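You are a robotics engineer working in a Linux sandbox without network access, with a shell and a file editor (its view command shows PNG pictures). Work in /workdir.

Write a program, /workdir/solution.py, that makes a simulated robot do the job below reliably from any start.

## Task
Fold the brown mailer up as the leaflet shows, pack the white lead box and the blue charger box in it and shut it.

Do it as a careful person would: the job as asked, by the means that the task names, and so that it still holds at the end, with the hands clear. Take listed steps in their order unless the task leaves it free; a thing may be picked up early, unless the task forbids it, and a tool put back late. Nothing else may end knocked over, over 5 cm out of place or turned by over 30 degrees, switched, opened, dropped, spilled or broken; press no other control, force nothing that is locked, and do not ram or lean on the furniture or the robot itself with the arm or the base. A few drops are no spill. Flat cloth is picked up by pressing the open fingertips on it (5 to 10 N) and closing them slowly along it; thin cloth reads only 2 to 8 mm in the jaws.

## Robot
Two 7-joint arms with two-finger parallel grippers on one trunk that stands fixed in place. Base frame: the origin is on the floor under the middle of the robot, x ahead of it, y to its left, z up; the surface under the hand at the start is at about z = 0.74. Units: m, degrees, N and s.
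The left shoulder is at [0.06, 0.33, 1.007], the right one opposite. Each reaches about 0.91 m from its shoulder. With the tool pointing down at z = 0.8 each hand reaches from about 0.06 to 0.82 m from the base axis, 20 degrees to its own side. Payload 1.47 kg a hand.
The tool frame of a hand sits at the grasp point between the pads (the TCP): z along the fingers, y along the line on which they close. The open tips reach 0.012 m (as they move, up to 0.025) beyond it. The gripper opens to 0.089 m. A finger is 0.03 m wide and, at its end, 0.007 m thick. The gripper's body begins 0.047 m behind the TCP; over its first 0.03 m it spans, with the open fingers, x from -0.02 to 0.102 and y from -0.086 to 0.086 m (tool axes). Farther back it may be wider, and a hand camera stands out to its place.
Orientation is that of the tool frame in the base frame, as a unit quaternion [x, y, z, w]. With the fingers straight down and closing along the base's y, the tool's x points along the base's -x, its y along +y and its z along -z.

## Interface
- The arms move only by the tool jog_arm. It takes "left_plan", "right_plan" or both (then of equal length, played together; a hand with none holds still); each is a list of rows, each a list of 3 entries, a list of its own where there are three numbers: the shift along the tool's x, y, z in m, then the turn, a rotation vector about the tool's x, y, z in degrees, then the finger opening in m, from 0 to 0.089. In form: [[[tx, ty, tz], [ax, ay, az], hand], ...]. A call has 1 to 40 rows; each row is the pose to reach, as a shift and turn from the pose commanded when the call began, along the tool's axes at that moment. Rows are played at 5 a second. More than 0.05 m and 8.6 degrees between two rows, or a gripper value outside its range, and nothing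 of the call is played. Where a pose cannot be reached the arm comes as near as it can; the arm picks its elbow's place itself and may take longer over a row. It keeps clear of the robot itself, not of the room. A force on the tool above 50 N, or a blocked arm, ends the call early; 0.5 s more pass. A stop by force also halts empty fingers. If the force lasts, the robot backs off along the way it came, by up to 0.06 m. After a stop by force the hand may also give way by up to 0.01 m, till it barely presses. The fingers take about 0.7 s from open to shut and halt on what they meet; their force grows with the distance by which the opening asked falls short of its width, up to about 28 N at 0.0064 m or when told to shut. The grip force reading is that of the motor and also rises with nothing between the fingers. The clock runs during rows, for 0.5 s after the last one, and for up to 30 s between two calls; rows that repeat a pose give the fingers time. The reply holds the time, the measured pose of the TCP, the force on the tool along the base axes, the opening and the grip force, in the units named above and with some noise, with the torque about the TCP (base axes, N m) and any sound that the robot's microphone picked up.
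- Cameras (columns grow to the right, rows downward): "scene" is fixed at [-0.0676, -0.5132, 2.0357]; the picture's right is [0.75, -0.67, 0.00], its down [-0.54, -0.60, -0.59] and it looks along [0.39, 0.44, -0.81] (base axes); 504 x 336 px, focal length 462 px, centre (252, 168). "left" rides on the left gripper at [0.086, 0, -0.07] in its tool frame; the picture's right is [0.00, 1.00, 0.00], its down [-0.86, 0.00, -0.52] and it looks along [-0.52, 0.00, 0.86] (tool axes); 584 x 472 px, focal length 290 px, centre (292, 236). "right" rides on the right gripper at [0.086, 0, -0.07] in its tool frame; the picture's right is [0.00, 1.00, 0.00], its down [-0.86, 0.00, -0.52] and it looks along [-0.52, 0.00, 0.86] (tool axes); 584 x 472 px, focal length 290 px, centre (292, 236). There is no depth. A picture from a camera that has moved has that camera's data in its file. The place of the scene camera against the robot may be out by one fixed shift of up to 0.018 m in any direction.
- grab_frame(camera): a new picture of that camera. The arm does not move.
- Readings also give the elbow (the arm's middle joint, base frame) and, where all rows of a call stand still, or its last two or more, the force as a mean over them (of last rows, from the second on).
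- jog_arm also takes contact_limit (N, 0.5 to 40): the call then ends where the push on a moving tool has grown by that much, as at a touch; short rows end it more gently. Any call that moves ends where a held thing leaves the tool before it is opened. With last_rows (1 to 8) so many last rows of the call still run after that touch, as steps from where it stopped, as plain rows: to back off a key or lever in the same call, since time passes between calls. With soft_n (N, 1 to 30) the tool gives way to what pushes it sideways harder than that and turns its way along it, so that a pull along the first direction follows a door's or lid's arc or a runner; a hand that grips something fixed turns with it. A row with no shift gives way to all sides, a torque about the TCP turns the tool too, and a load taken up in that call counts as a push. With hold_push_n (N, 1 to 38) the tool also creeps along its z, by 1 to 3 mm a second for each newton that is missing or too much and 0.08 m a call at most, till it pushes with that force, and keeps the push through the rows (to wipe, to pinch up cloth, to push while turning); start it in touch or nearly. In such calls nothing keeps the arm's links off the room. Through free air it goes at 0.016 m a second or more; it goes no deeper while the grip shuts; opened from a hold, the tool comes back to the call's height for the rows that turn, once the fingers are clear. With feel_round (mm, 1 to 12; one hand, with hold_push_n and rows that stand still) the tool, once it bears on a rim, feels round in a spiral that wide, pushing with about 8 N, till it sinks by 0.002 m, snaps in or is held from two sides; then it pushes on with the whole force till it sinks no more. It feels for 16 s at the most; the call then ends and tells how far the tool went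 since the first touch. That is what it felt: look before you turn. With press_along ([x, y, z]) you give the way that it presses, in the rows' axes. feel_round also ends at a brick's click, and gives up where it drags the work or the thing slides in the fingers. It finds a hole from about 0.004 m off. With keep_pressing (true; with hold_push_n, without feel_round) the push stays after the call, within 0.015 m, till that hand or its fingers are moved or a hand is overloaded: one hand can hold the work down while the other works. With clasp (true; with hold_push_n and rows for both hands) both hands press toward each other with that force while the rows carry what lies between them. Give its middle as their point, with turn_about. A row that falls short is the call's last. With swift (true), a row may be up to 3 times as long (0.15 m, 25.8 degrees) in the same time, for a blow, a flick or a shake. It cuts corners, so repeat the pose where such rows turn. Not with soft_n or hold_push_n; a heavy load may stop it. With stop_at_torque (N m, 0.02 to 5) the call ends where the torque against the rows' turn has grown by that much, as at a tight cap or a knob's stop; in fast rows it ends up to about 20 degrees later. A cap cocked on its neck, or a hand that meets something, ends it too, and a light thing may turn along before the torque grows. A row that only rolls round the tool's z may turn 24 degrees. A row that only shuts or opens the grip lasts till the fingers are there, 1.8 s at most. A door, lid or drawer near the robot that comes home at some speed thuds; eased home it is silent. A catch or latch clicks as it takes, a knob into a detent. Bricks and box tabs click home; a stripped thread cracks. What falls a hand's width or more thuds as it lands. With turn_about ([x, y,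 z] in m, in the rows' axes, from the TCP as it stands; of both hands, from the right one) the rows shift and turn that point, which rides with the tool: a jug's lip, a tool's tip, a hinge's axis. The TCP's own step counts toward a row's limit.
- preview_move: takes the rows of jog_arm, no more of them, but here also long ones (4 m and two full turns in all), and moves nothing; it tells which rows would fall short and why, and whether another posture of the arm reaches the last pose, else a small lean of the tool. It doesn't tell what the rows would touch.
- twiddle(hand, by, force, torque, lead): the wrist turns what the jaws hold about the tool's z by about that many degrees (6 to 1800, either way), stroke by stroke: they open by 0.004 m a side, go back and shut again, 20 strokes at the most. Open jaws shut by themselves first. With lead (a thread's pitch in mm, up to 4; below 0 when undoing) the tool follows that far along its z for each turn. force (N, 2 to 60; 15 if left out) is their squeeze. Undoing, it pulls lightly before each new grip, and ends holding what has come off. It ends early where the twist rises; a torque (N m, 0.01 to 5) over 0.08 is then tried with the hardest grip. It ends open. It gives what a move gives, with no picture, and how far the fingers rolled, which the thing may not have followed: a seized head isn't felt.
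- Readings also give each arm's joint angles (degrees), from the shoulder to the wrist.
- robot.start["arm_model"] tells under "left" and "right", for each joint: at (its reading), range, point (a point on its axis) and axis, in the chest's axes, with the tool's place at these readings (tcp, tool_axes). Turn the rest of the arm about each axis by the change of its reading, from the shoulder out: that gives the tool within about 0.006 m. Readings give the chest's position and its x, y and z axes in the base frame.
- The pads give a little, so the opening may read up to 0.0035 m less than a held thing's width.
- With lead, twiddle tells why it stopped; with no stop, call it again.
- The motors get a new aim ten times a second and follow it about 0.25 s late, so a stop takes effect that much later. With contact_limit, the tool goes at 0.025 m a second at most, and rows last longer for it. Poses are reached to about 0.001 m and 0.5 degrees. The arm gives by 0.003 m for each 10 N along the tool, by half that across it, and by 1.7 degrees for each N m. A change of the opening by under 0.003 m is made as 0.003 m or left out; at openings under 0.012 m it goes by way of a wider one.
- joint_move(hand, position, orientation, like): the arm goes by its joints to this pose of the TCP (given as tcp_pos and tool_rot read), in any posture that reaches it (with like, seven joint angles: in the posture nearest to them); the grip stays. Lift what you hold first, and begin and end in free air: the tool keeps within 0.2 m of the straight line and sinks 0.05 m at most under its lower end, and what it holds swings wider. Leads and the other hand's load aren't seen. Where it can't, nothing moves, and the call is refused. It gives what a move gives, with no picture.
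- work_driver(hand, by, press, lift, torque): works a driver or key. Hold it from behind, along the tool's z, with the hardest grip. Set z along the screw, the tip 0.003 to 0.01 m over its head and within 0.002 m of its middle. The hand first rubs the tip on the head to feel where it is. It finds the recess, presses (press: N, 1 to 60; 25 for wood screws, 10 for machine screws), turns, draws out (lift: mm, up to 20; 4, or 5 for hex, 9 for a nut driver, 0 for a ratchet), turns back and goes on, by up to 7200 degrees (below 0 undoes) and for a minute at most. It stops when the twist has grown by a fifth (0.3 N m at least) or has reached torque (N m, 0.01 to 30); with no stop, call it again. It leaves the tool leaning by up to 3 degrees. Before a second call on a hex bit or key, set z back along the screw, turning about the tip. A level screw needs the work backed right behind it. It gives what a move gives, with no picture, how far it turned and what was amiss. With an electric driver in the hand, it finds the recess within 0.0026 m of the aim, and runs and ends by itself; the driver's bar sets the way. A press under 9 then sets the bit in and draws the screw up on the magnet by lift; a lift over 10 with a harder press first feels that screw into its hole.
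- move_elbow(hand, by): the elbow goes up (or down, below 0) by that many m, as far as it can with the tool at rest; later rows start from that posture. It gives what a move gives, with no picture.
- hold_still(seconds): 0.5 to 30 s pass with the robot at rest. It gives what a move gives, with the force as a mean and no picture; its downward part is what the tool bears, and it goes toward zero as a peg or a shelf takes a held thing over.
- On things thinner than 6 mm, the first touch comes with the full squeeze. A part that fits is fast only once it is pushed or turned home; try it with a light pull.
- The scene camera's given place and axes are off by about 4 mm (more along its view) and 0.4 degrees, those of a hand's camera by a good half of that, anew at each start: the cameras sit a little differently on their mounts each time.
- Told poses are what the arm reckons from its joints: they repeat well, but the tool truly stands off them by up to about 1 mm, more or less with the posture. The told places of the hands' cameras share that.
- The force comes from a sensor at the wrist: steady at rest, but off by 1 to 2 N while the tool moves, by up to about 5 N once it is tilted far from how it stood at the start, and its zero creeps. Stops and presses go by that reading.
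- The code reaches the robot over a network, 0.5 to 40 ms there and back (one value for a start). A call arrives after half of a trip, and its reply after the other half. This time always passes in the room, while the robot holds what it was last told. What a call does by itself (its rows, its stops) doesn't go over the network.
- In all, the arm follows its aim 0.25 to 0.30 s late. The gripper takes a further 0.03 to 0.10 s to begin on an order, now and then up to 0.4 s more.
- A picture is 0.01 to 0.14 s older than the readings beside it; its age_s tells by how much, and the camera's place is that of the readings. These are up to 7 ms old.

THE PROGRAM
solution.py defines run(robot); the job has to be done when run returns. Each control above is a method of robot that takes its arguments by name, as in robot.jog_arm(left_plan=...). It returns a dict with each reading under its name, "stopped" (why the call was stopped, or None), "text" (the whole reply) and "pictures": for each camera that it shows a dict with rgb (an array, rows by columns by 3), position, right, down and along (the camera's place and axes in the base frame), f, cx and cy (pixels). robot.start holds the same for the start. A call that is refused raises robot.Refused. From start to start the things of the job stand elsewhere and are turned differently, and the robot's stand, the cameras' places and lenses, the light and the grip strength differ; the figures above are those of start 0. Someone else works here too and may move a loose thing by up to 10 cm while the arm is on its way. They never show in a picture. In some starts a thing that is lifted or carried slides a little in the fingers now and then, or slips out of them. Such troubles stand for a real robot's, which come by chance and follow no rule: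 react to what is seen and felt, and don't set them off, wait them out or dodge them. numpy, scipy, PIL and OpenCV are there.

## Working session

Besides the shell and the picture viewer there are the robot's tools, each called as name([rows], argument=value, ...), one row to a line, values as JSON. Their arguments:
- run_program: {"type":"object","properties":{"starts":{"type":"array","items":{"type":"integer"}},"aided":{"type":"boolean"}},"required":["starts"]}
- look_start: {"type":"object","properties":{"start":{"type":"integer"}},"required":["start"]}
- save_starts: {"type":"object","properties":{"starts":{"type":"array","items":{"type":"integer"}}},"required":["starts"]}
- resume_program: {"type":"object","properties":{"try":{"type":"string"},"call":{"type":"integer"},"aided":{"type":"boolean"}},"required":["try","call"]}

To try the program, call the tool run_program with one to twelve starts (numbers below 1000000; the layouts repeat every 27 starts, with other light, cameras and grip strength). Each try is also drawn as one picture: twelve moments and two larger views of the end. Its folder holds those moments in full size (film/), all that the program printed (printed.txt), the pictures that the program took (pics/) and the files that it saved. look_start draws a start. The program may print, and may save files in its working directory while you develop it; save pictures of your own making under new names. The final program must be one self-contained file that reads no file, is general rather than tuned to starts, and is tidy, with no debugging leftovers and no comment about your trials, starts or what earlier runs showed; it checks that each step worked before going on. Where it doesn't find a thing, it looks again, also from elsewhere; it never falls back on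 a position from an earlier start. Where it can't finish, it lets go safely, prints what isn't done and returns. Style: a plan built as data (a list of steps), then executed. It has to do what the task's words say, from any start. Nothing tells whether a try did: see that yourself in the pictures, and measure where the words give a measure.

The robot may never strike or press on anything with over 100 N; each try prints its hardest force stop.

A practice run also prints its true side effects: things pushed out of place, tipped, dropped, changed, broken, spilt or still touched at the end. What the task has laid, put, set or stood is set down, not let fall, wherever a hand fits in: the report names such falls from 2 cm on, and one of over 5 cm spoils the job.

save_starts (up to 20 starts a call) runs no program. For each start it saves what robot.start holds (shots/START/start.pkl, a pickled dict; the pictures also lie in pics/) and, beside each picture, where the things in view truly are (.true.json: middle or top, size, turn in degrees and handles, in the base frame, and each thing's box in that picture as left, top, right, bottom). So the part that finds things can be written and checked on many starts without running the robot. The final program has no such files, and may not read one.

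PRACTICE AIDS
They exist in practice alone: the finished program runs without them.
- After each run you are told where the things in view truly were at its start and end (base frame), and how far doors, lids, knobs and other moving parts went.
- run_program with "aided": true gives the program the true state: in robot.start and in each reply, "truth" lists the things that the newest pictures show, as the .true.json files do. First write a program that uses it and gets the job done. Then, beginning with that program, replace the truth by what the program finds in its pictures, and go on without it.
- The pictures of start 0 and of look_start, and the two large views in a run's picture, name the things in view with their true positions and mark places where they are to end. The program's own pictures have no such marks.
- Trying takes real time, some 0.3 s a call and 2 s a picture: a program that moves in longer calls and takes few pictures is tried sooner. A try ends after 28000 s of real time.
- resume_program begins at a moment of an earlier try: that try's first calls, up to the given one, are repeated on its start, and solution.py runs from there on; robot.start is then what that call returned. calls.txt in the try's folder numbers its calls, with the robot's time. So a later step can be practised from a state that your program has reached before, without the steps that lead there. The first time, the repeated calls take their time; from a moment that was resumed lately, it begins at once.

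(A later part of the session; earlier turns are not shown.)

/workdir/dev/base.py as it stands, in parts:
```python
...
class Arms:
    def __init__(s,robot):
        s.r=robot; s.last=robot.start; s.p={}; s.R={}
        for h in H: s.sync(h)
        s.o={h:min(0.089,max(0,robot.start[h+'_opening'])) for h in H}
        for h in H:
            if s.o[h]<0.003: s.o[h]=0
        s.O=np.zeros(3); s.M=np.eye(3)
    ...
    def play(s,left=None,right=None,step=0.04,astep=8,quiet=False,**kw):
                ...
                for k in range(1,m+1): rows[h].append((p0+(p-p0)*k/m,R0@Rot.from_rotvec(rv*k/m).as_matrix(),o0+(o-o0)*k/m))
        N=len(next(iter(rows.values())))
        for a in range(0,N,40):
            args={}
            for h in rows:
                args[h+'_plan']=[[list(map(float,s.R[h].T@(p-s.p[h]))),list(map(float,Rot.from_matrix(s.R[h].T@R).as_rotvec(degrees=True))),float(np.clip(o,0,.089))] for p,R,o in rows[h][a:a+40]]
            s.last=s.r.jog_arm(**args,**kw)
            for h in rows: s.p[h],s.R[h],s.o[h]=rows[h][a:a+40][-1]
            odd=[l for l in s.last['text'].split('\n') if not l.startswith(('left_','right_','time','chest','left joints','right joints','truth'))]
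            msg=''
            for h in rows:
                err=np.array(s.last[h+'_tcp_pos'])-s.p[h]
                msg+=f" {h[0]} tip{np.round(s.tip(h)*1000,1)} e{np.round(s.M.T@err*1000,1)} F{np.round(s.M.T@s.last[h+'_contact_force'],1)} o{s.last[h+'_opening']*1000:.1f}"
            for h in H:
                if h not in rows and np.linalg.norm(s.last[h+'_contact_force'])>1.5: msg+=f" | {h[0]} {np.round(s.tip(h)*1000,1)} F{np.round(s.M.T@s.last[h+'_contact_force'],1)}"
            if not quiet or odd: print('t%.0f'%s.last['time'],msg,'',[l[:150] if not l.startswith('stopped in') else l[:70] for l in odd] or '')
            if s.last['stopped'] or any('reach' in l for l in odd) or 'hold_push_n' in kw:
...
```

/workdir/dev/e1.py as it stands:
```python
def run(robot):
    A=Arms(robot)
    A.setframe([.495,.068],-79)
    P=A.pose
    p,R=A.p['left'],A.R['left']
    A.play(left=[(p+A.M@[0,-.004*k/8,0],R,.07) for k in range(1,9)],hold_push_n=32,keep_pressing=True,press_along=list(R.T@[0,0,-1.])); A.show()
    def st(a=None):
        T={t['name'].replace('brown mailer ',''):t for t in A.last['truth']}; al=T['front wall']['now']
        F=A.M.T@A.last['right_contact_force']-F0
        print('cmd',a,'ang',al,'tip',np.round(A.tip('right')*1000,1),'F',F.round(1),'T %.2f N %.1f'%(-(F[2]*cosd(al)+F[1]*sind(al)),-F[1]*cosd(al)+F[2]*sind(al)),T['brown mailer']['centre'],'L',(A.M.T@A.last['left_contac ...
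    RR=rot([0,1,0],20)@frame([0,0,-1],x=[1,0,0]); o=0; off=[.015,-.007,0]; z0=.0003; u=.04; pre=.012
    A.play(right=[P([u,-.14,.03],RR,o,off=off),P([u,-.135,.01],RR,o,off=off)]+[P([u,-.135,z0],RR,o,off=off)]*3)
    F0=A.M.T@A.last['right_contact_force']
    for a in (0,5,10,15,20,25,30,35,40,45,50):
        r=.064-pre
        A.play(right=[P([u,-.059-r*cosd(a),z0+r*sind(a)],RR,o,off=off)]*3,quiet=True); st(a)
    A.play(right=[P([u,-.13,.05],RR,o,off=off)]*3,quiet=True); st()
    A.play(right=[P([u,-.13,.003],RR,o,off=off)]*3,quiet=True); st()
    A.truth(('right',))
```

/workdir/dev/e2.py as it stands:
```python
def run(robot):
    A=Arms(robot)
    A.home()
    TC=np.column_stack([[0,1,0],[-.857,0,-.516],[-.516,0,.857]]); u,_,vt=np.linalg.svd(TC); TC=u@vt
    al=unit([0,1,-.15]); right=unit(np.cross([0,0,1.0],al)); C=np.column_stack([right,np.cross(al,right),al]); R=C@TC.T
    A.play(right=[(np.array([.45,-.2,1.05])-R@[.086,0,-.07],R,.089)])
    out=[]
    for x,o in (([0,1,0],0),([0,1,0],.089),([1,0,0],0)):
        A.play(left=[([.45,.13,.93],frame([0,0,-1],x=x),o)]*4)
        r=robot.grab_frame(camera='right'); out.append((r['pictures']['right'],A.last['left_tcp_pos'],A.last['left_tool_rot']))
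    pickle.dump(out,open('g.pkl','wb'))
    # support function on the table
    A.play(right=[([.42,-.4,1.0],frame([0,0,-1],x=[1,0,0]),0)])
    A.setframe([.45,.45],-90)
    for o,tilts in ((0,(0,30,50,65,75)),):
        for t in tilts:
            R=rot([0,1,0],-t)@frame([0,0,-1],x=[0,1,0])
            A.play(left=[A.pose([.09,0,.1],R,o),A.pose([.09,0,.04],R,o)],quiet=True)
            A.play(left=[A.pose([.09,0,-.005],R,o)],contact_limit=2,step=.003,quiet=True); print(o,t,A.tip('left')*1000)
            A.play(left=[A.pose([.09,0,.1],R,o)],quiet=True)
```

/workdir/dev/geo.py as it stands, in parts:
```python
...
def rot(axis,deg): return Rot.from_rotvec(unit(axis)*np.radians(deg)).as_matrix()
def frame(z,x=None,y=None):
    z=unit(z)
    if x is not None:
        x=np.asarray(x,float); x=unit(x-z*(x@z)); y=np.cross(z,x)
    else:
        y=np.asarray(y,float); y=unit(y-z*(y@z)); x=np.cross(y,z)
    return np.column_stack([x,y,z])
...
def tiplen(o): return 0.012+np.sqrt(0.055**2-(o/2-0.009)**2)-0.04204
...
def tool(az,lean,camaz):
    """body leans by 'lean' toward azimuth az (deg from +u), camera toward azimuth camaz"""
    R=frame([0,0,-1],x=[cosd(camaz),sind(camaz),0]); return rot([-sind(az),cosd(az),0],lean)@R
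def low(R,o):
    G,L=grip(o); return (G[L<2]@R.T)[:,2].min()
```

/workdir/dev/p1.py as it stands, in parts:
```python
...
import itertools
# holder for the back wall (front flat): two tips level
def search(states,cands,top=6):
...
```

```bash
cd /workdir; cat > dev/lib.py <<'E'
import numpy as np, cv2, os, json, pickle
from scipy.spatial.transform import Rotation as Rot
from geo import *
np.set_printoptions(precision=1,suppress=True,linewidth=200)
H=('left','right'); SG={'left':-1,'right':1}; OTHER={'left':'right','right':'left'}
_log=open('log.txt','a')
def print(*a):
    _log.write(' '.join(str(x) for x in a)+'\n'); _log.flush()
SHORT={'front wall':'front','back wall':'back','lid':'lid','tuck flap':'tuck'}
for s_,n_ in (('left','L'),('right','R')):
    for a_,b_ in (('front ear','fear'),('back ear','bear'),('outer wall','outer'),('wall top','top'),('inner wall','inner'),('lid wing','wing')): SHORT[s_+' '+a_]=b_+n_
# a grip pose: [u,v,z (mm, middle of the tips), lean toward u, lean toward v, camera azimuth, opening mm]
def Rof(q):
    return tool(np.degrees(np.arctan2(q[4],q[3])),np.hypot(q[3],q[4]),q[5])
def at(h,p,out=0,back=0,cam=270,o=0,off=(0,0,0),mirror=True):
    """pose given for the right side and mirrored for the left; off: tool point put at p"""
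    q=np.array([*p,out,back,cam,o],float); q[:3]-=Rof(q)@np.asarray(off,float)
    if h=='left': q[0]*=-1; q[3]*=-1; q[5]=540-q[5]
    return q
class Arms:
    def __init__(s,robot):
        s.r=robot; s.last=robot.start; s.p={}; s.R={}; s.o={}; s.ang={}
        for h in H:
            s.sync(h); o=robot.start[h+'_opening']*1000; s.o[h]=0 if o<2 else min(89,o)
        s.setframe([0,0],-90)
    def sync(s,h):
        s.p[h]=np.array(s.last[h+'_tcp_pos']); s.R[h]=Rot.from_quat(s.last[h+'_tool_rot']).as_matrix()
    def setframe(s,c,yaw,z=0.74):
        s.O=np.array([c[0],c[1],z]); s.M=rot([0,0,1],yaw); s.yaw=yaw
    def q(s,h,meas=False):
        p,R,o=s.p[h],s.R[h],s.o[h]
        if meas: p=np.array(s.last[h+'_tcp_pos']); R=Rot.from_quat(s.last[h+'_tool_rot']).as_matrix()
        tip=s.M.T@(p+R[:,2]*tiplen(o/1000)-s.O)*1000; Rm=s.M.T@R; up=-Rm[:,2]
        lean=np.degrees(np.arccos(np.clip(up[2],-1,1))); az=np.arctan2(up[1],up[0])
        x=rot([-np.sin(az),np.cos(az),0],-lean)@Rm[:,0]; cam=np.degrees(np.arctan2(x[1],x[0]))
        guess=(410+(s.last['left_joint angles'][6]) if h=='left' else 130-s.last['right_joint angles'][6])-(s.yaw+90)
        cam+=360*round((guess-cam)/360)
        return np.array([*tip,lean*np.cos(az),lean*np.sin(az),cam,o])
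    def tcp(s,q):
        R=s.M@Rof(q); return s.O+s.M@q[:3]/1000-R[:,2]*tiplen(q[6]/1000),R
    def F(s,h): return s.M.T@s.last[h+'_contact_force']
    def go(s,h,*way,**kw): return s.play(**{h:list(way)},**kw)
    def play(s,left=None,right=None,step=35,astep=7.5,quiet=False,**kw):
        ways={h:w for h,w in (('left',left),('right',right)) if w is not None}
        n=max(len(w) for w in ways.values())
        cur={h:s.q(h) for h in ways}; rows={h:[] for h in ways}
        for i in range(n):
            nxt={h:np.asarray(w[min(i,len(w)-1)],float) for h,w in ways.items()}; m=1
            for h in ways:
                d=nxt[h]-cur[h]; m=max(m,int(np.ceil(np.linalg.norm(d[:3])/step-1e-3)),int(np.ceil(np.linalg.norm(d[3:6])/astep-1e-3)))
            for h in ways: rows[h]+=[cur[h]+(nxt[h]-cur[h])*k/m for k in range(1,m+1)]
            cur=nxt
        N=len(next(iter(rows.values()))); s.stopped=False
        for a in range(0,N,40):
            args={}
            for h in rows:
                args[h+'_plan']=[[list(map(float,s.R[h].T@(p-s.p[h]))),list(map(float,Rot.from_matrix(s.R[h].T@R).as_rotvec(degrees=True))),float(np.clip(q[6]/1000,0,.089))] for q in rows[h][a:a+40] for p,R in [s.tcp(q)]]
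            s.last=s.r.jog_arm(**args,**kw)
            for h in rows: q=rows[h][a:a+40][-1]; s.p[h],s.R[h]=s.tcp(q); s.o[h]=q[6]
            odd=[l for l in s.last['text'].split('\n') if not l.startswith(('left_','right_','time','chest','left joints','right joints','truth'))]
            msg=''
            for h in rows:
                msg+=f" {h[0]}{s.q(h,True)[:3]} e{s.q(h,True)[:3]-s.q(h)[:3]} F{s.F(h)} o{s.last[h+'_opening']*1000:.0f}"
            for h in H:
                if h not in rows and np.linalg.norm(s.F(h))>2: msg+=f" |{h[0]} F{s.F(h).round()}"
            odd=[l[:170] for l in odd if 'changed by as much' not in l]
            if not quiet or odd: print('t%.0f'%s.last['time'],msg,'touch' if s.last['stopped'] else '',odd or '',s.state())
            short=any('reach' in l for l in odd)
            if s.last['stopped'] or short or 'hold_push_n' in kw:
                for h in rows: s.sync(h)
            if s.last['stopped'] or short:
                s.stopped=True
                if short: raise RuntimeError('short')
                break
        return s.last
    def things(s): return {t['name'].replace('brown mailer ',''):t for t in s.last.get('truth',[])}
    def state(s):
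        T=s.things(); s.ang.update({SHORT[k]:t['now'] for k,t in T.items() if 'now' in t}); m=T.get('brown mailer')
        r=' '.join('%s=%.0f'%(SHORT[k],t['now']) for k,t in T.items() if 'now' in t and abs(t['now']-s.__dict__.setdefault('said',{}).get(k,0))>1.5)
        s.said.update({k:t['now'] for k,t in T.items() if 'now' in t and abs(t['now']-s.said.get(k,0))>1.5}) if T else 0
        if m:
            d=(s.M.T@(m['centre']-s.O)*1000)[:2].round(); dy=round((m['yaw']-s.yaw+180)%360-180)
            if abs(d).max()>1 or dy or m['tilt']: r+=f" MOVED {d} {dy} tilt{m['tilt']}"
        return r
    def snap(s,*cams):
        for c in cams:
            r=s.r.grab_frame(camera=c); s.last={**s.last,'truth':r.get('truth',[])}; print('  snap',c,s.state())
        return r['pictures'][c]
    def reframe(s):
        m=s.things()['brown mailer']; s.setframe(m['centre'],m['yaw']); print('frame',m['centre'],m['yaw'])
    def home(s):
        D=frame([0,0,-1],x=[1,0,0])
        for h in sorted(H,key=lambda h:SG[h]*s.p[h][1]):
            p=[.42,-SG[h]*.33,1.0]
            s.last=s.r.joint_move(hand=h,position=p,orientation=list(map(float,Rot.from_matrix(D).as_quat())),like=[0,-15,0,125,0,60,0]); s.p[h],s.R[h]=np.array(p),D
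    def down(s,h,q,lim=2.5):
        """lower the pose q (lowest point at z=0 of the table) until it touches; returns the height"""
        q=q.copy(); z=-low(Rof(q),q[6]); q[2]=z+10; s.go(h,q,quiet=True); q[2]=z-4
        s.go(h,q,contact_limit=lim,step=2,quiet=True); return s.q(h)[2]-z
    def press(s,h,n):
        s.go(h,*[s.q(h)]*8,hold_push_n=n,keep_pressing=True,press_along=list(s.R[h].T@[0,0,-1.]))
    def up(s,h,dz=60,**kw):
        q=s.q(h); q[2]+=dz; s.go(h,q,quiet=True,**kw)
E
cat > solution.py <<'E'
import sys; sys.path.insert(0,'/workdir/dev')
from ex import run
E
cat > dev/ex.py <<'E'
from lib import *
def square(A,xc):
    A.reframe(); c0=A.O[:2].copy(); y0=A.yaw
    Q={h:at(h,(125,0,0),out=15,cam=180) for h in H}
    A.play(**{h:[Q[h]+[0,0,120,0,0,0,0]] for h in H})
    for h in H: print('touch',A.down(h,Q[h]))
    Q={h:A.q(h)-[0,0,1.5,0,0,0,0] for h in H}
    A.play(**{h:[Q[h]]*2 for h in H})
    W={h:[] for h in H}; O,M=A.O,A.M; c1=np.array([xc,0])
    for t in np.linspace(0,1,16)[1:]:
        sh=M.T@np.r_[(c1-c0)*t,0]*1000; a=(-90-y0)*t; Rz=rot([0,0,1],a)
        for h in H: q=Q[h]; W[h].append(np.r_[Rz@q[:3]+sh,(Rz@[*q[3:5],0])[:2],q[5]+a,0])
    A.play(**W); A.setframe(c1,-90)
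    A.play(**{h:[A.q(h)+[0,0,100,0,0,0,0]] for h in H}); A.reframe()
def run(robot):
    A=Arms(robot); A.home(); A.snap('scene')
    square(A,.42)
    h='left'; q=at(h,(0,10,0),out=30,back=-10,cam=270); A.go(h,q+[0,0,100,0,0,0,0]); print(A.down(h,q)); A.press(h,30)
    h='right'; q=at(h,(105,245,0),out=35,cam=75); A.go(h,q+[0,0,100,0,0,0,0]); print(A.down(h,q)); A.snap('scene','right')
    print(A.last['text'])
E
```

```text
(no output)
```

run_program(starts=[0], aided=true)

```text
start 0: the program ran to its end; ended at 39 s after 20 calls; force stops 0; side effects: mailer is still touched; picture: runs/012_start0/film.png
truly, at the start (base frame, m): brown mailer middle [0.494, 0.072, 0.741], turned -79.0 degrees; white lead box middle [0.563, 0.469, 0.749], turned 119.0 degrees; brown mailer inside top [0.498, 0.073, 0.743], turned -79.0 degrees; blue charger box middle [0.595, -0.254, 0.751], turned 138.0 degrees; brown mailer left inner wall middle [0.455, 0.27, 0.741], turned to 0.0 degrees (shut 90.0, open 0.0); brown mailer left wall top middle [0.461, 0.236, 0.741], turned to 0.0 degrees (shut 90.0, open 0.0); brown mailer left outer wall middle [0.468, 0.2, 0.741], turned to -0.0 degrees (shut 90.0, open 0.0); brown mailer left back ear middle [0.559, 0.208, 0.741], turned to 0.0 degrees (shut 90.0, open 0.0); brown mailer left front ear middle [0.382, 0.173, 0.741], turned to -0.0 degrees (shut 90.0, open 0.0); brown mailer left lid wing middle [0.651, 0.216, 0.741], turned to 0.0 degrees (shut 90.0, open 0.0); brown mailer back wall middle [0.584, 0.09, 0.741], turned to -0.0 degrees (shut 90.0, open 0.0); brown mailer front wall middle [0.404, 0.054, 0.741], turned to 0.0 degrees (shut 90.0, open 0.0); brown mailer lid middle [0.672,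 0.107, 0.741], turned to -0.0 degrees (shut 90.0, open 0.0); brown mailer tuck flap middle [0.756, 0.124, 0.741], turned to -0.0 degrees (shut 90.0, open 0.0); brown mailer right back ear middle [0.606, -0.03, 0.741], turned to 0.0 degrees (shut 90.0, open 0.0); brown mailer right outer wall middle [0.519, -0.057, 0.741], turned to -0.0 degrees (shut 90.0, open 0.0)
truly, at the end (base frame, m): brown mailer middle [0.451, 0.02, 0.741], turned -84.0 degrees; white lead box middle [0.563, 0.469, 0.749], turned 119.0 degrees; brown mailer inside top [0.455, 0.02, 0.743], turned -84.0 degrees; blue charger box middle [0.595, -0.254, 0.751], turned 138.0 degrees; brown mailer right lid wing middle [0.644, -0.073, 0.742], turned to 0.0 degrees (shut 90.0, open 0.0); brown mailer back wall middle [0.543, 0.029, 0.741], turned to 0.0 degrees (shut 90.0, open 0.0); brown mailer front wall middle [0.361, 0.011, 0.742], turned to 0.0 degrees (shut 90.0, open 0.0); brown mailer left outer wall middle [0.439, 0.15, 0.742], turned to 0.0 degrees (shut 90.0, open 0.0); brown mailer tuck flap middle [0.718, 0.046, 0.741], turned to 0.0 degrees (shut 90.0, open 0.0); brown mailer lid middle [0.632, 0.038, 0.741], turned to -0.0 degrees (shut 90.0, open 0.0); brown mailer left back ear middle [0.529, 0.149, 0.742], turned to 0.0 degrees (shut 90.0, open 0.0); brown mailer right outer wall middle [0.464, -0.111, 0.741], turned to 0.0 degrees (shut 90.0, open 0.0); brown mailer left front ear middle [0.35, 0.132, 0.742], turned to 0.0 degrees (shut 90.0, open 0.0); brown mailer right back ear middle [0.553, -0.092, 0.742], turned to 0.0 degrees (shut 90.0, open 0.0); brown mailer left wall top middle [0.435, 0.186, 0.742], turned to 0.1 degrees (shut 90.0, open 0.0); brown mailer right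 front ear middle [0.374, -0.11, 0.742], turned to 0.0 degrees (shut 90.0, open 0.0)
truly, parts that move: brown mailer left inner wall turns from 90 (shut) to 0 (open) degrees: 0 at the start, 0 to 0 on the way, -0 at the end; brown mailer left wall top turns from 90 (shut) to 0 (open) degrees: 0 at the start, 0 to 0.1 on the way, 0.1 at the end; brown mailer left outer wall turns from 90 (shut) to 0 (open) degrees: -0 at the start, -0 to -0 on the way, 0 at the end; brown mailer left back ear turns from 90 (shut) to 0 (open) degrees: 0 at the start, 0 to 0 on the way, 0 at the end; brown mailer left front ear turns from 90 (shut) to 0 (open) degrees: -0 at the start, -0 to -0 on the way, 0 at the end; brown mailer left lid wing turns from 90 (shut) to 0 (open) degrees: 0 at the start, 0 to 0 on the way, 0 at the end; brown mailer back wall turns from 90 (shut) to 0 (open) degrees: -0 at the start, -0 to -0 on the way, 0 at the end; brown mailer front wall turns from 90 (shut) to 0 (open) degrees: 0 at the start, 0 to 0 on the way, 0 at the end
```

```bash
cd /workdir; dev/L | grep -v '^chest\|torque\|rot:\|opening\|finger_f'
```

```text
/workdir/runs/012_start0/
  snap scene  MOVED [-72. 494.] 11 tilt0
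frame [0.494, 0.072, 0.741] -79.0
t11  l[-125.2    0.4  120. ] e[-0.2  0.4  0. ] F[-0.  -0.1 -0.4] o0 r[124.8  -0.4 119.8] e[-0.2 -0.4 -0.2] F[ 0.5 -0.5 -0.4] o0   
touch 3.4183993901051313
touch 3.1344194679195914
t18  l[-125.4   -0.     7.2] e[-0.  -0.1  1.4] F[-0.  -0.6  2.7] o0 r[125.   -0.8   6.9] e[ 0.  -0.1  1.4] F[ 0.3 -0.9  2.5] o0   
t21  l[-66.8 -62.8   6.9] e[-0.3 -0.4  1.1] F[-1.1  0.9  3.2] o0 r[ 179.5 -110.1    6.7] e[0.4 0.8 1.2] F[-0.4  1.6  4.6] o0    MOVED [ 43. -51.] -5 tilt0
t23  l[-126.    -0.7  105.7] e[-0.6 -0.7 -0.1] F[-0.  -0.3 -0.2] o0 r[124.5  -0.2 106. ] e[-0.5  0.5  0.5] F[-0.  -0.5  0.2] o0    MOVED [-20.  31.] 6 tilt0
frame [0.451, 0.02, 0.742] -84.0
t27  l[ -0.2   9.8 100.1] e[-0.2 -0.2  0.1] F[-0.2 -0.1 -0.2] o0   
2.5075271447972876
t32  l[-0.1  9.7  6.1] e[-0.1  0.2 -1.9] F[-8.7 -7.4 29.7] o0   
t36  r[103.8 244.9  99.4] e[-1.2 -0.1 -0.6] F[ 0.4 -1.   0.4] o0 |l F[-9. -7. 30.]   
-0.5104342130094022
  snap scene 
  snap right 
time: 39.0
left_tcp_pos: [0.4556, 0.0328, 0.7666]
left_contact_force: [-7.8, 8.0, 29.7]
left_still pressing with: 30
left_joint angles: [164.0, -31.1, -137.7, 143.2, -18.2, -10.2, -138.0]
left_elbow: [0.2471, 0.3471, 1.2379]
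right_tcp_pos: [0.7056, -0.0715, 0.7649]
right_contact_force: [-0.6, -0.4, 0.8]
right_joint angles: [8.9, 58.5, 5.9, 67.5, 36.5, 56.3, -0.9]
right_elbow: [0.333, -0.2821, 1.1162]
right joints allow a turn about the tool's z of: [180.0, -200.0]
stopped in row 7 (right hand): the force on the tool changed by as much as was asked; the commanded pose now lies on the row's line, as far along as the tool got
```

```bash
cd /workdir; cat runs/012_start0/calls.txt | head -5; cat > dev/ex.py <<'E'
from lib import *
def drag(A,c1,yaw1,out,cam,o,f,n=15):
    A.reframe(); c0=A.O[:2].copy(); y0=A.yaw
    Q={h:at(h,(125,0,0),out=out,cam=cam,o=o) for h in H}
    A.play(**{h:[Q[h]+[0,0,30,0,0,0,0]] for h in H},quiet=True)
    Q={h:Q[h]+[0,0,3.2-low(Rof(Q[h]),o)-f,0,0,0,0] for h in H}
    A.play(**{h:[Q[h]]*3 for h in H})
    W={h:[] for h in H}; O,M=A.O,A.M; c1=np.array(c1)
    for t in np.linspace(0,1,n+1)[1:]:
        sh=M.T@np.r_[(c1-c0)*t,0]*1000; a=(yaw1-y0)*t; Rz=rot([0,0,1],a)
        for h in H: q=Q[h]; W[h].append(np.r_[Rz@q[:3]+sh,(Rz@[*q[3:5],0])[:2],q[5]+a,o])
    A.play(**W); A.setframe(c1,yaw1)
    A.play(**{h:[A.q(h)+[0,0,20,0,0,0,0]] for h in H})
def run(robot):
    A=Arms(robot); A.snap('scene')
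    drag(A,(.43,0),-90,15,180,0,5)
    drag(A,(.49,.06),-80,0,180,0,5)
    drag(A,(.43,0),-90,0,180,60,5)
    drag(A,(.49,.06),-80,0,180,60,5,38)
    drag(A,(.43,0),-90,15,180,60,2,38)
E
```

```text
1 3.5 s joint_move
2 7.3 s joint_move
3 7.3 s grab_frame
4 10.8 s jog_arm
5 12.2 s jog_arm
```

resume_program(try="012_start0", call=4, aided=true)

```text
start 0: the program ran to its end; ended at 53 s after 21 calls; force stops 1, the hardest at 50 N; side effects: none; picture: runs/013_start0/film.png
truly, at the start (base frame, m): brown mailer middle [0.494, 0.072, 0.741], turned -79.0 degrees; white lead box middle [0.563, 0.469, 0.749], turned 119.0 degrees; brown mailer inside top [0.498, 0.073, 0.743], turned -79.0 degrees; blue charger box middle [0.595, -0.254, 0.751], turned 138.0 degrees; brown mailer left inner wall middle [0.455, 0.27, 0.741], turned to 0.0 degrees (shut 90.0, open 0.0); brown mailer left wall top middle [0.461, 0.236, 0.741], turned to 0.0 degrees (shut 90.0, open 0.0); brown mailer left outer wall middle [0.468, 0.2, 0.741], turned to -0.0 degrees (shut 90.0, open 0.0); brown mailer left back ear middle [0.559, 0.208, 0.741], turned to 0.0 degrees (shut 90.0, open 0.0); brown mailer left front ear middle [0.382, 0.173, 0.741], turned to -0.0 degrees (shut 90.0, open 0.0); brown mailer left lid wing middle [0.651, 0.216, 0.741], turned to 0.0 degrees (shut 90.0, open 0.0); brown mailer back wall middle [0.584, 0.09, 0.741], turned to -0.0 degrees (shut 90.0, open 0.0); brown mailer front wall middle [0.404, 0.054, 0.741], turned to 0.0 degrees (shut 90.0, open 0.0); brown mailer lid middle [0.672, 0.107, 0.741], turned to -0.0 degrees (shut 90.0, open 0.0); brown mailer tuck flap middle [0.756, 0.124, 0.741], turned to -0.0 degrees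 (shut 90.0, open 0.0); brown mailer right back ear middle [0.606, -0.03, 0.741], turned to 0.0 degrees (shut 90.0, open 0.0); brown mailer right outer wall middle [0.519, -0.057, 0.741], turned to -0.0 degrees (shut 90.0, open 0.0)
truly, at the end (base frame, m): brown mailer middle [0.45, 0.009, 0.742], turned -87.0 degrees; white lead box middle [0.563, 0.469, 0.749], turned 119.0 degrees; brown mailer inside top [0.454, 0.009, 0.743], turned -87.0 degrees; blue charger box middle [0.595, -0.254, 0.751], turned 138.0 degrees; brown mailer left outer wall middle [0.443, 0.14, 0.742], turned to -0.0 degrees (shut 90.0, open 0.0); brown mailer right outer wall middle [0.457, -0.122, 0.742], turned to -0.0 degrees (shut 90.0, open 0.0); brown mailer right wall top middle [0.46, -0.157, 0.742], turned to 0.4 degrees (shut 90.0, open 0.0); brown mailer left wall top middle [0.441, 0.176, 0.742], turned to 0.6 degrees (shut 90.0, open 0.0); brown mailer right front ear middle [0.367, -0.117, 0.742], turned to 0.0 degrees (shut 90.0, open 0.0); brown mailer right inner wall middle [0.461, -0.193, 0.742], turned to 0.0 degrees (shut 90.0, open 0.0); brown mailer left front ear middle [0.353, 0.125, 0.742], turned to 0.0 degrees (shut 90.0, open 0.0); brown mailer left inner wall middle [0.439, 0.211, 0.742], turned to 0.0 degrees (shut 90.0, open 0.0); brown mailer left back ear middle [0.533, 0.135, 0.742], turned to 0.0 degrees (shut 90.0, open 0.0); brown mailer right back ear middle [0.547, -0.107, 0.742], turned to 0.1 degrees (shut 90.0, open 0.0); brown mailer front wall middle [0.359, 0.004, 0.742], turned to 0.0 degrees (shut 90.0, open 0.0); brown mailer back wall middle [0.542, 0.014, 0.742], turned to -0.0 degrees (shut 90.0, open 0.0)
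truly, parts that move: brown mailer left inner wall turns from 90 (shut) to 0 (open) degrees: 0 at the start, 0 to 0 on the way, 0 at the end; brown mailer left wall top turns from 90 (shut) to 0 (open) degrees: 0 at the start, 0 to 0.6 on the way, 0.6 at the end; brown mailer left outer wall turns from 90 (shut) to 0 (open) degrees: -0 at the start, -0 to -0 on the way, -0 at the end; brown mailer left back ear turns from 90 (shut) to 0 (open) degrees: 0 at the start, 0 to 0 on the way, 0 at the end; brown mailer left front ear turns from 90 (shut) to 0 (open) degrees: -0 at the start, -0 to -0 on the way, 0 at the end; brown mailer left lid wing turns from 90 (shut) to 0 (open) degrees: 0 at the start, 0 to 0 on the way, 0 at the end; brown mailer back wall turns from 90 (shut) to 0 (open) degrees: -0 at the start, -0 to -0 on the way, -0 at the end; brown mailer front wall turns from 90 (shut) to 0 (open) degrees: 0 at the start, 0 to 0 on the way, 0 at the end
```

```bash
cd /workdir; dev/L
```

```text
/workdir/runs/013_start0/
  snap scene  MOVED [-72. 494.] 11 tilt0
frame [0.494, 0.072, 0.741] -79.0
t13  l[-125.    -0.5    6.5] e[ 0.  -0.5  4.4] F[-1.7 -3.  10. ] o0 r[125.    1.7   6.5] e[-0.   1.7  4.4] F[ 1.3 -2.4  8.6] o0   
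t17  l[-65.5 -48.6   6.7] e[-1.2  4.2  4.6] F[-3.5  2.4  9.7] o0 r[179.8 -95.2   6.7] e[-1.4  5.2  4.6] F[-1.8  3.   7.2] o0    MOVED [ 50. -54.] -8 tilt0
t18  l[-124.9   -0.5   22.3] e[ 0.1 -0.5  0.2] F[-0.  -0.2 -0.2] o0 r[124.7   0.1  22.6] e[-0.3  0.1  0.5] F[ 0.1 -0.4  0.4] o0    MOVED [-12.  19.] 3 tilt0
frame [0.449, 0.012, 0.742] -87.0
t20  l[-124.4   -1.8    3.1] e[ 0.6 -1.8  4.9] F[-0.4  0.   0.9] o0 r[125.   -1.7   3.1] e[ 0.  -1.7  4.9] F[-0.  -0.3  0.8] o0 touch ['stops so far: 1, the hardest at 50 N', 'stopped in row 3 (right hand): the force on the tool passed its limit at 50 N (the readings are from after the stop); the commanded pose is now the measured one'] 
t23  l[-167.2   29.5    3. ] e[2.7 1.2 4.8] F[ 3.8 -2.6  9.2] o0 r[79.1 60.4  2.8] e[0.8 1.7 4.6] F[ 3.1 -3.9  9.5] o0  ['stops so far: 1, the hardest at 50 N']  MOVED [-39.  42.] 5 tilt0
t24  l[-126.1   -0.4   17.5] e[-1.1 -0.4 -0.7] F[-0.7 -0.1 -0.2] o0 r[125.4  -0.1  17.4] e[ 0.4 -0.1 -0.8] F[ 0.2 -0.2  0.1] o0  ['stops so far: 1, the hardest at 50 N']  MOVED [ 7. -2.] -2 tilt0
frame [0.489, 0.053, 0.742] -82.0
t26  l[-125.3    0.3   30.3] e[-0.3  0.3  0.3] F[-0.  -0.1 -0.2] o60 r[125.3   0.8  29.9] e[ 0.3  0.8 -0.1] F[ 0.2 -0.   0.2] o60  ['stops so far: 1, the hardest at 50 N'] 
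t27  l[-125.3    0.9    3.1] e[-0.3  0.9  4.9] F[-3.6 -2.5 11.1] o60 r[125.5   1.5   3.1] e[0.5 1.5 4.9] F[ 2.5 -3.5  9.6] o60  ['stops so far: 1, the hardest at 50 N'] 
t29  l[-117.2   -4.8    3.4] e[-37.7  43.6   5.2] F[-0.2  0.6  2. ] o59 r[132.6 -11.9   3.3] e[-35.4  71.3   5.1] F[-0.1  0.9  1.4] o59 touch ['stops so far: 1, the hardest at 50 N', 'stopped in row 4 (right hand): the held thing left the tool; the commanded pose is now the measured one']  MOVED [ 7. -6.] -1 tilt0
t30  l[-168.5   37.    23.1] e[-0.1 -0.9 -0.3] F[ 0.2  0.2 -0.3] o59 r[80.  65.3 23.2] e[ 0.  -0.4 -0.1] F[ 0.1 -0.  -0.2] o59  ['stops so far: 1, the hardest at 50 N']  MOVED [-45.  54.] 7 tilt0
frame [0.484, 0.045, 0.742] -83.0
t30  l[-124.9   -0.1   30.1] e[ 0.1 -0.1  0.1] F[ 0.1 -0.1  0. ] o59 r[125.3  -0.8  29.6] e[ 0.3 -0.8 -0.4] F[0.1 0.3 0.2] o59  ['stops so far: 1, the hardest at 50 N'] 
t32  l[-125.3    0.2    2.9] e[-0.3  0.2  4.7] F[-2.8 -3.2 12.5] o60 r[125.    1.2   2.3] e[0.  1.2 4.1] F[ 1.6 -2.   9.6] o60  ['stops so far: 1, the hardest at 50 N'] 
t40  l[-134.7    3.     3.2] e[4.3 1.7 5. ] F[ 3.5 -0.2  8.7] o60 r[113.4  14.6   2.5] e[2.7 0.3 4.3] F[ 5.3 -4.4 12. ] o61  ['stops so far: 1, the hardest at 50 N']  MOVED [-8.  6.] 1 tilt0
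t41  l[-125.2   -0.6   17.2] e[-0.2 -0.6 -1. ] F[-0.1  0.1 -0.1] o59 r[124.9  -0.8  17.1] e[-0.1 -0.8 -1.1] F[-0.  -0.1  0.1] o60 touch ['stops so far: 1, the hardest at 50 N', 'stopped in row 1 (right hand): the held thing left the tool; the commanded pose is now the measured one']  MOVED [ 5. -2.] -2 tilt0
frame [0.489, 0.055, 0.742] -82.0
t42  l[-125.     0.    30.1] e[-0.   0.   0.1] F[ 0.   0.1 -0.1] o59 r[124.4   0.3  31.2] e[-0.6  0.3  1.2] F[ 0.3 -0.6  0.3] o60  ['stops so far: 1, the hardest at 50 N'] 
t44  l[-124.9    0.2    7. ] e[0.1 0.2 1.9] F[-1.2 -0.8  4.9] o59 r[124.8   0.6   6.9] e[-0.2  0.6  1.8] F[ 1.2 -1.6  4.5] o60  ['stops so far: 1, the hardest at 50 N'] 
t52  l[-78.  -47.1   7.1] e[-0.5  1.6  2. ] F[-1.9  0.9  4.5] o59 r[169.2 -81.2   6.7] e[-0.8  2.3  1.6] F[-0.7  1.6  4.3] o60  ['stops so far: 1, the hardest at 50 N']  MOVED [ 39. -44.] -5 tilt0
t53  l[-125.1    0.1   24.9] e[-0.1  0.1 -0.2] F[-0.1  0.2  0.2] o59 r[125.   -0.3  24.3] e[-0.  -0.3 -0.8] F[ 0.4 -0.3  0.4] o60  ['stops so far: 1, the hardest at 50 N']  MOVED [-9. 20.] 3 tilt0
```

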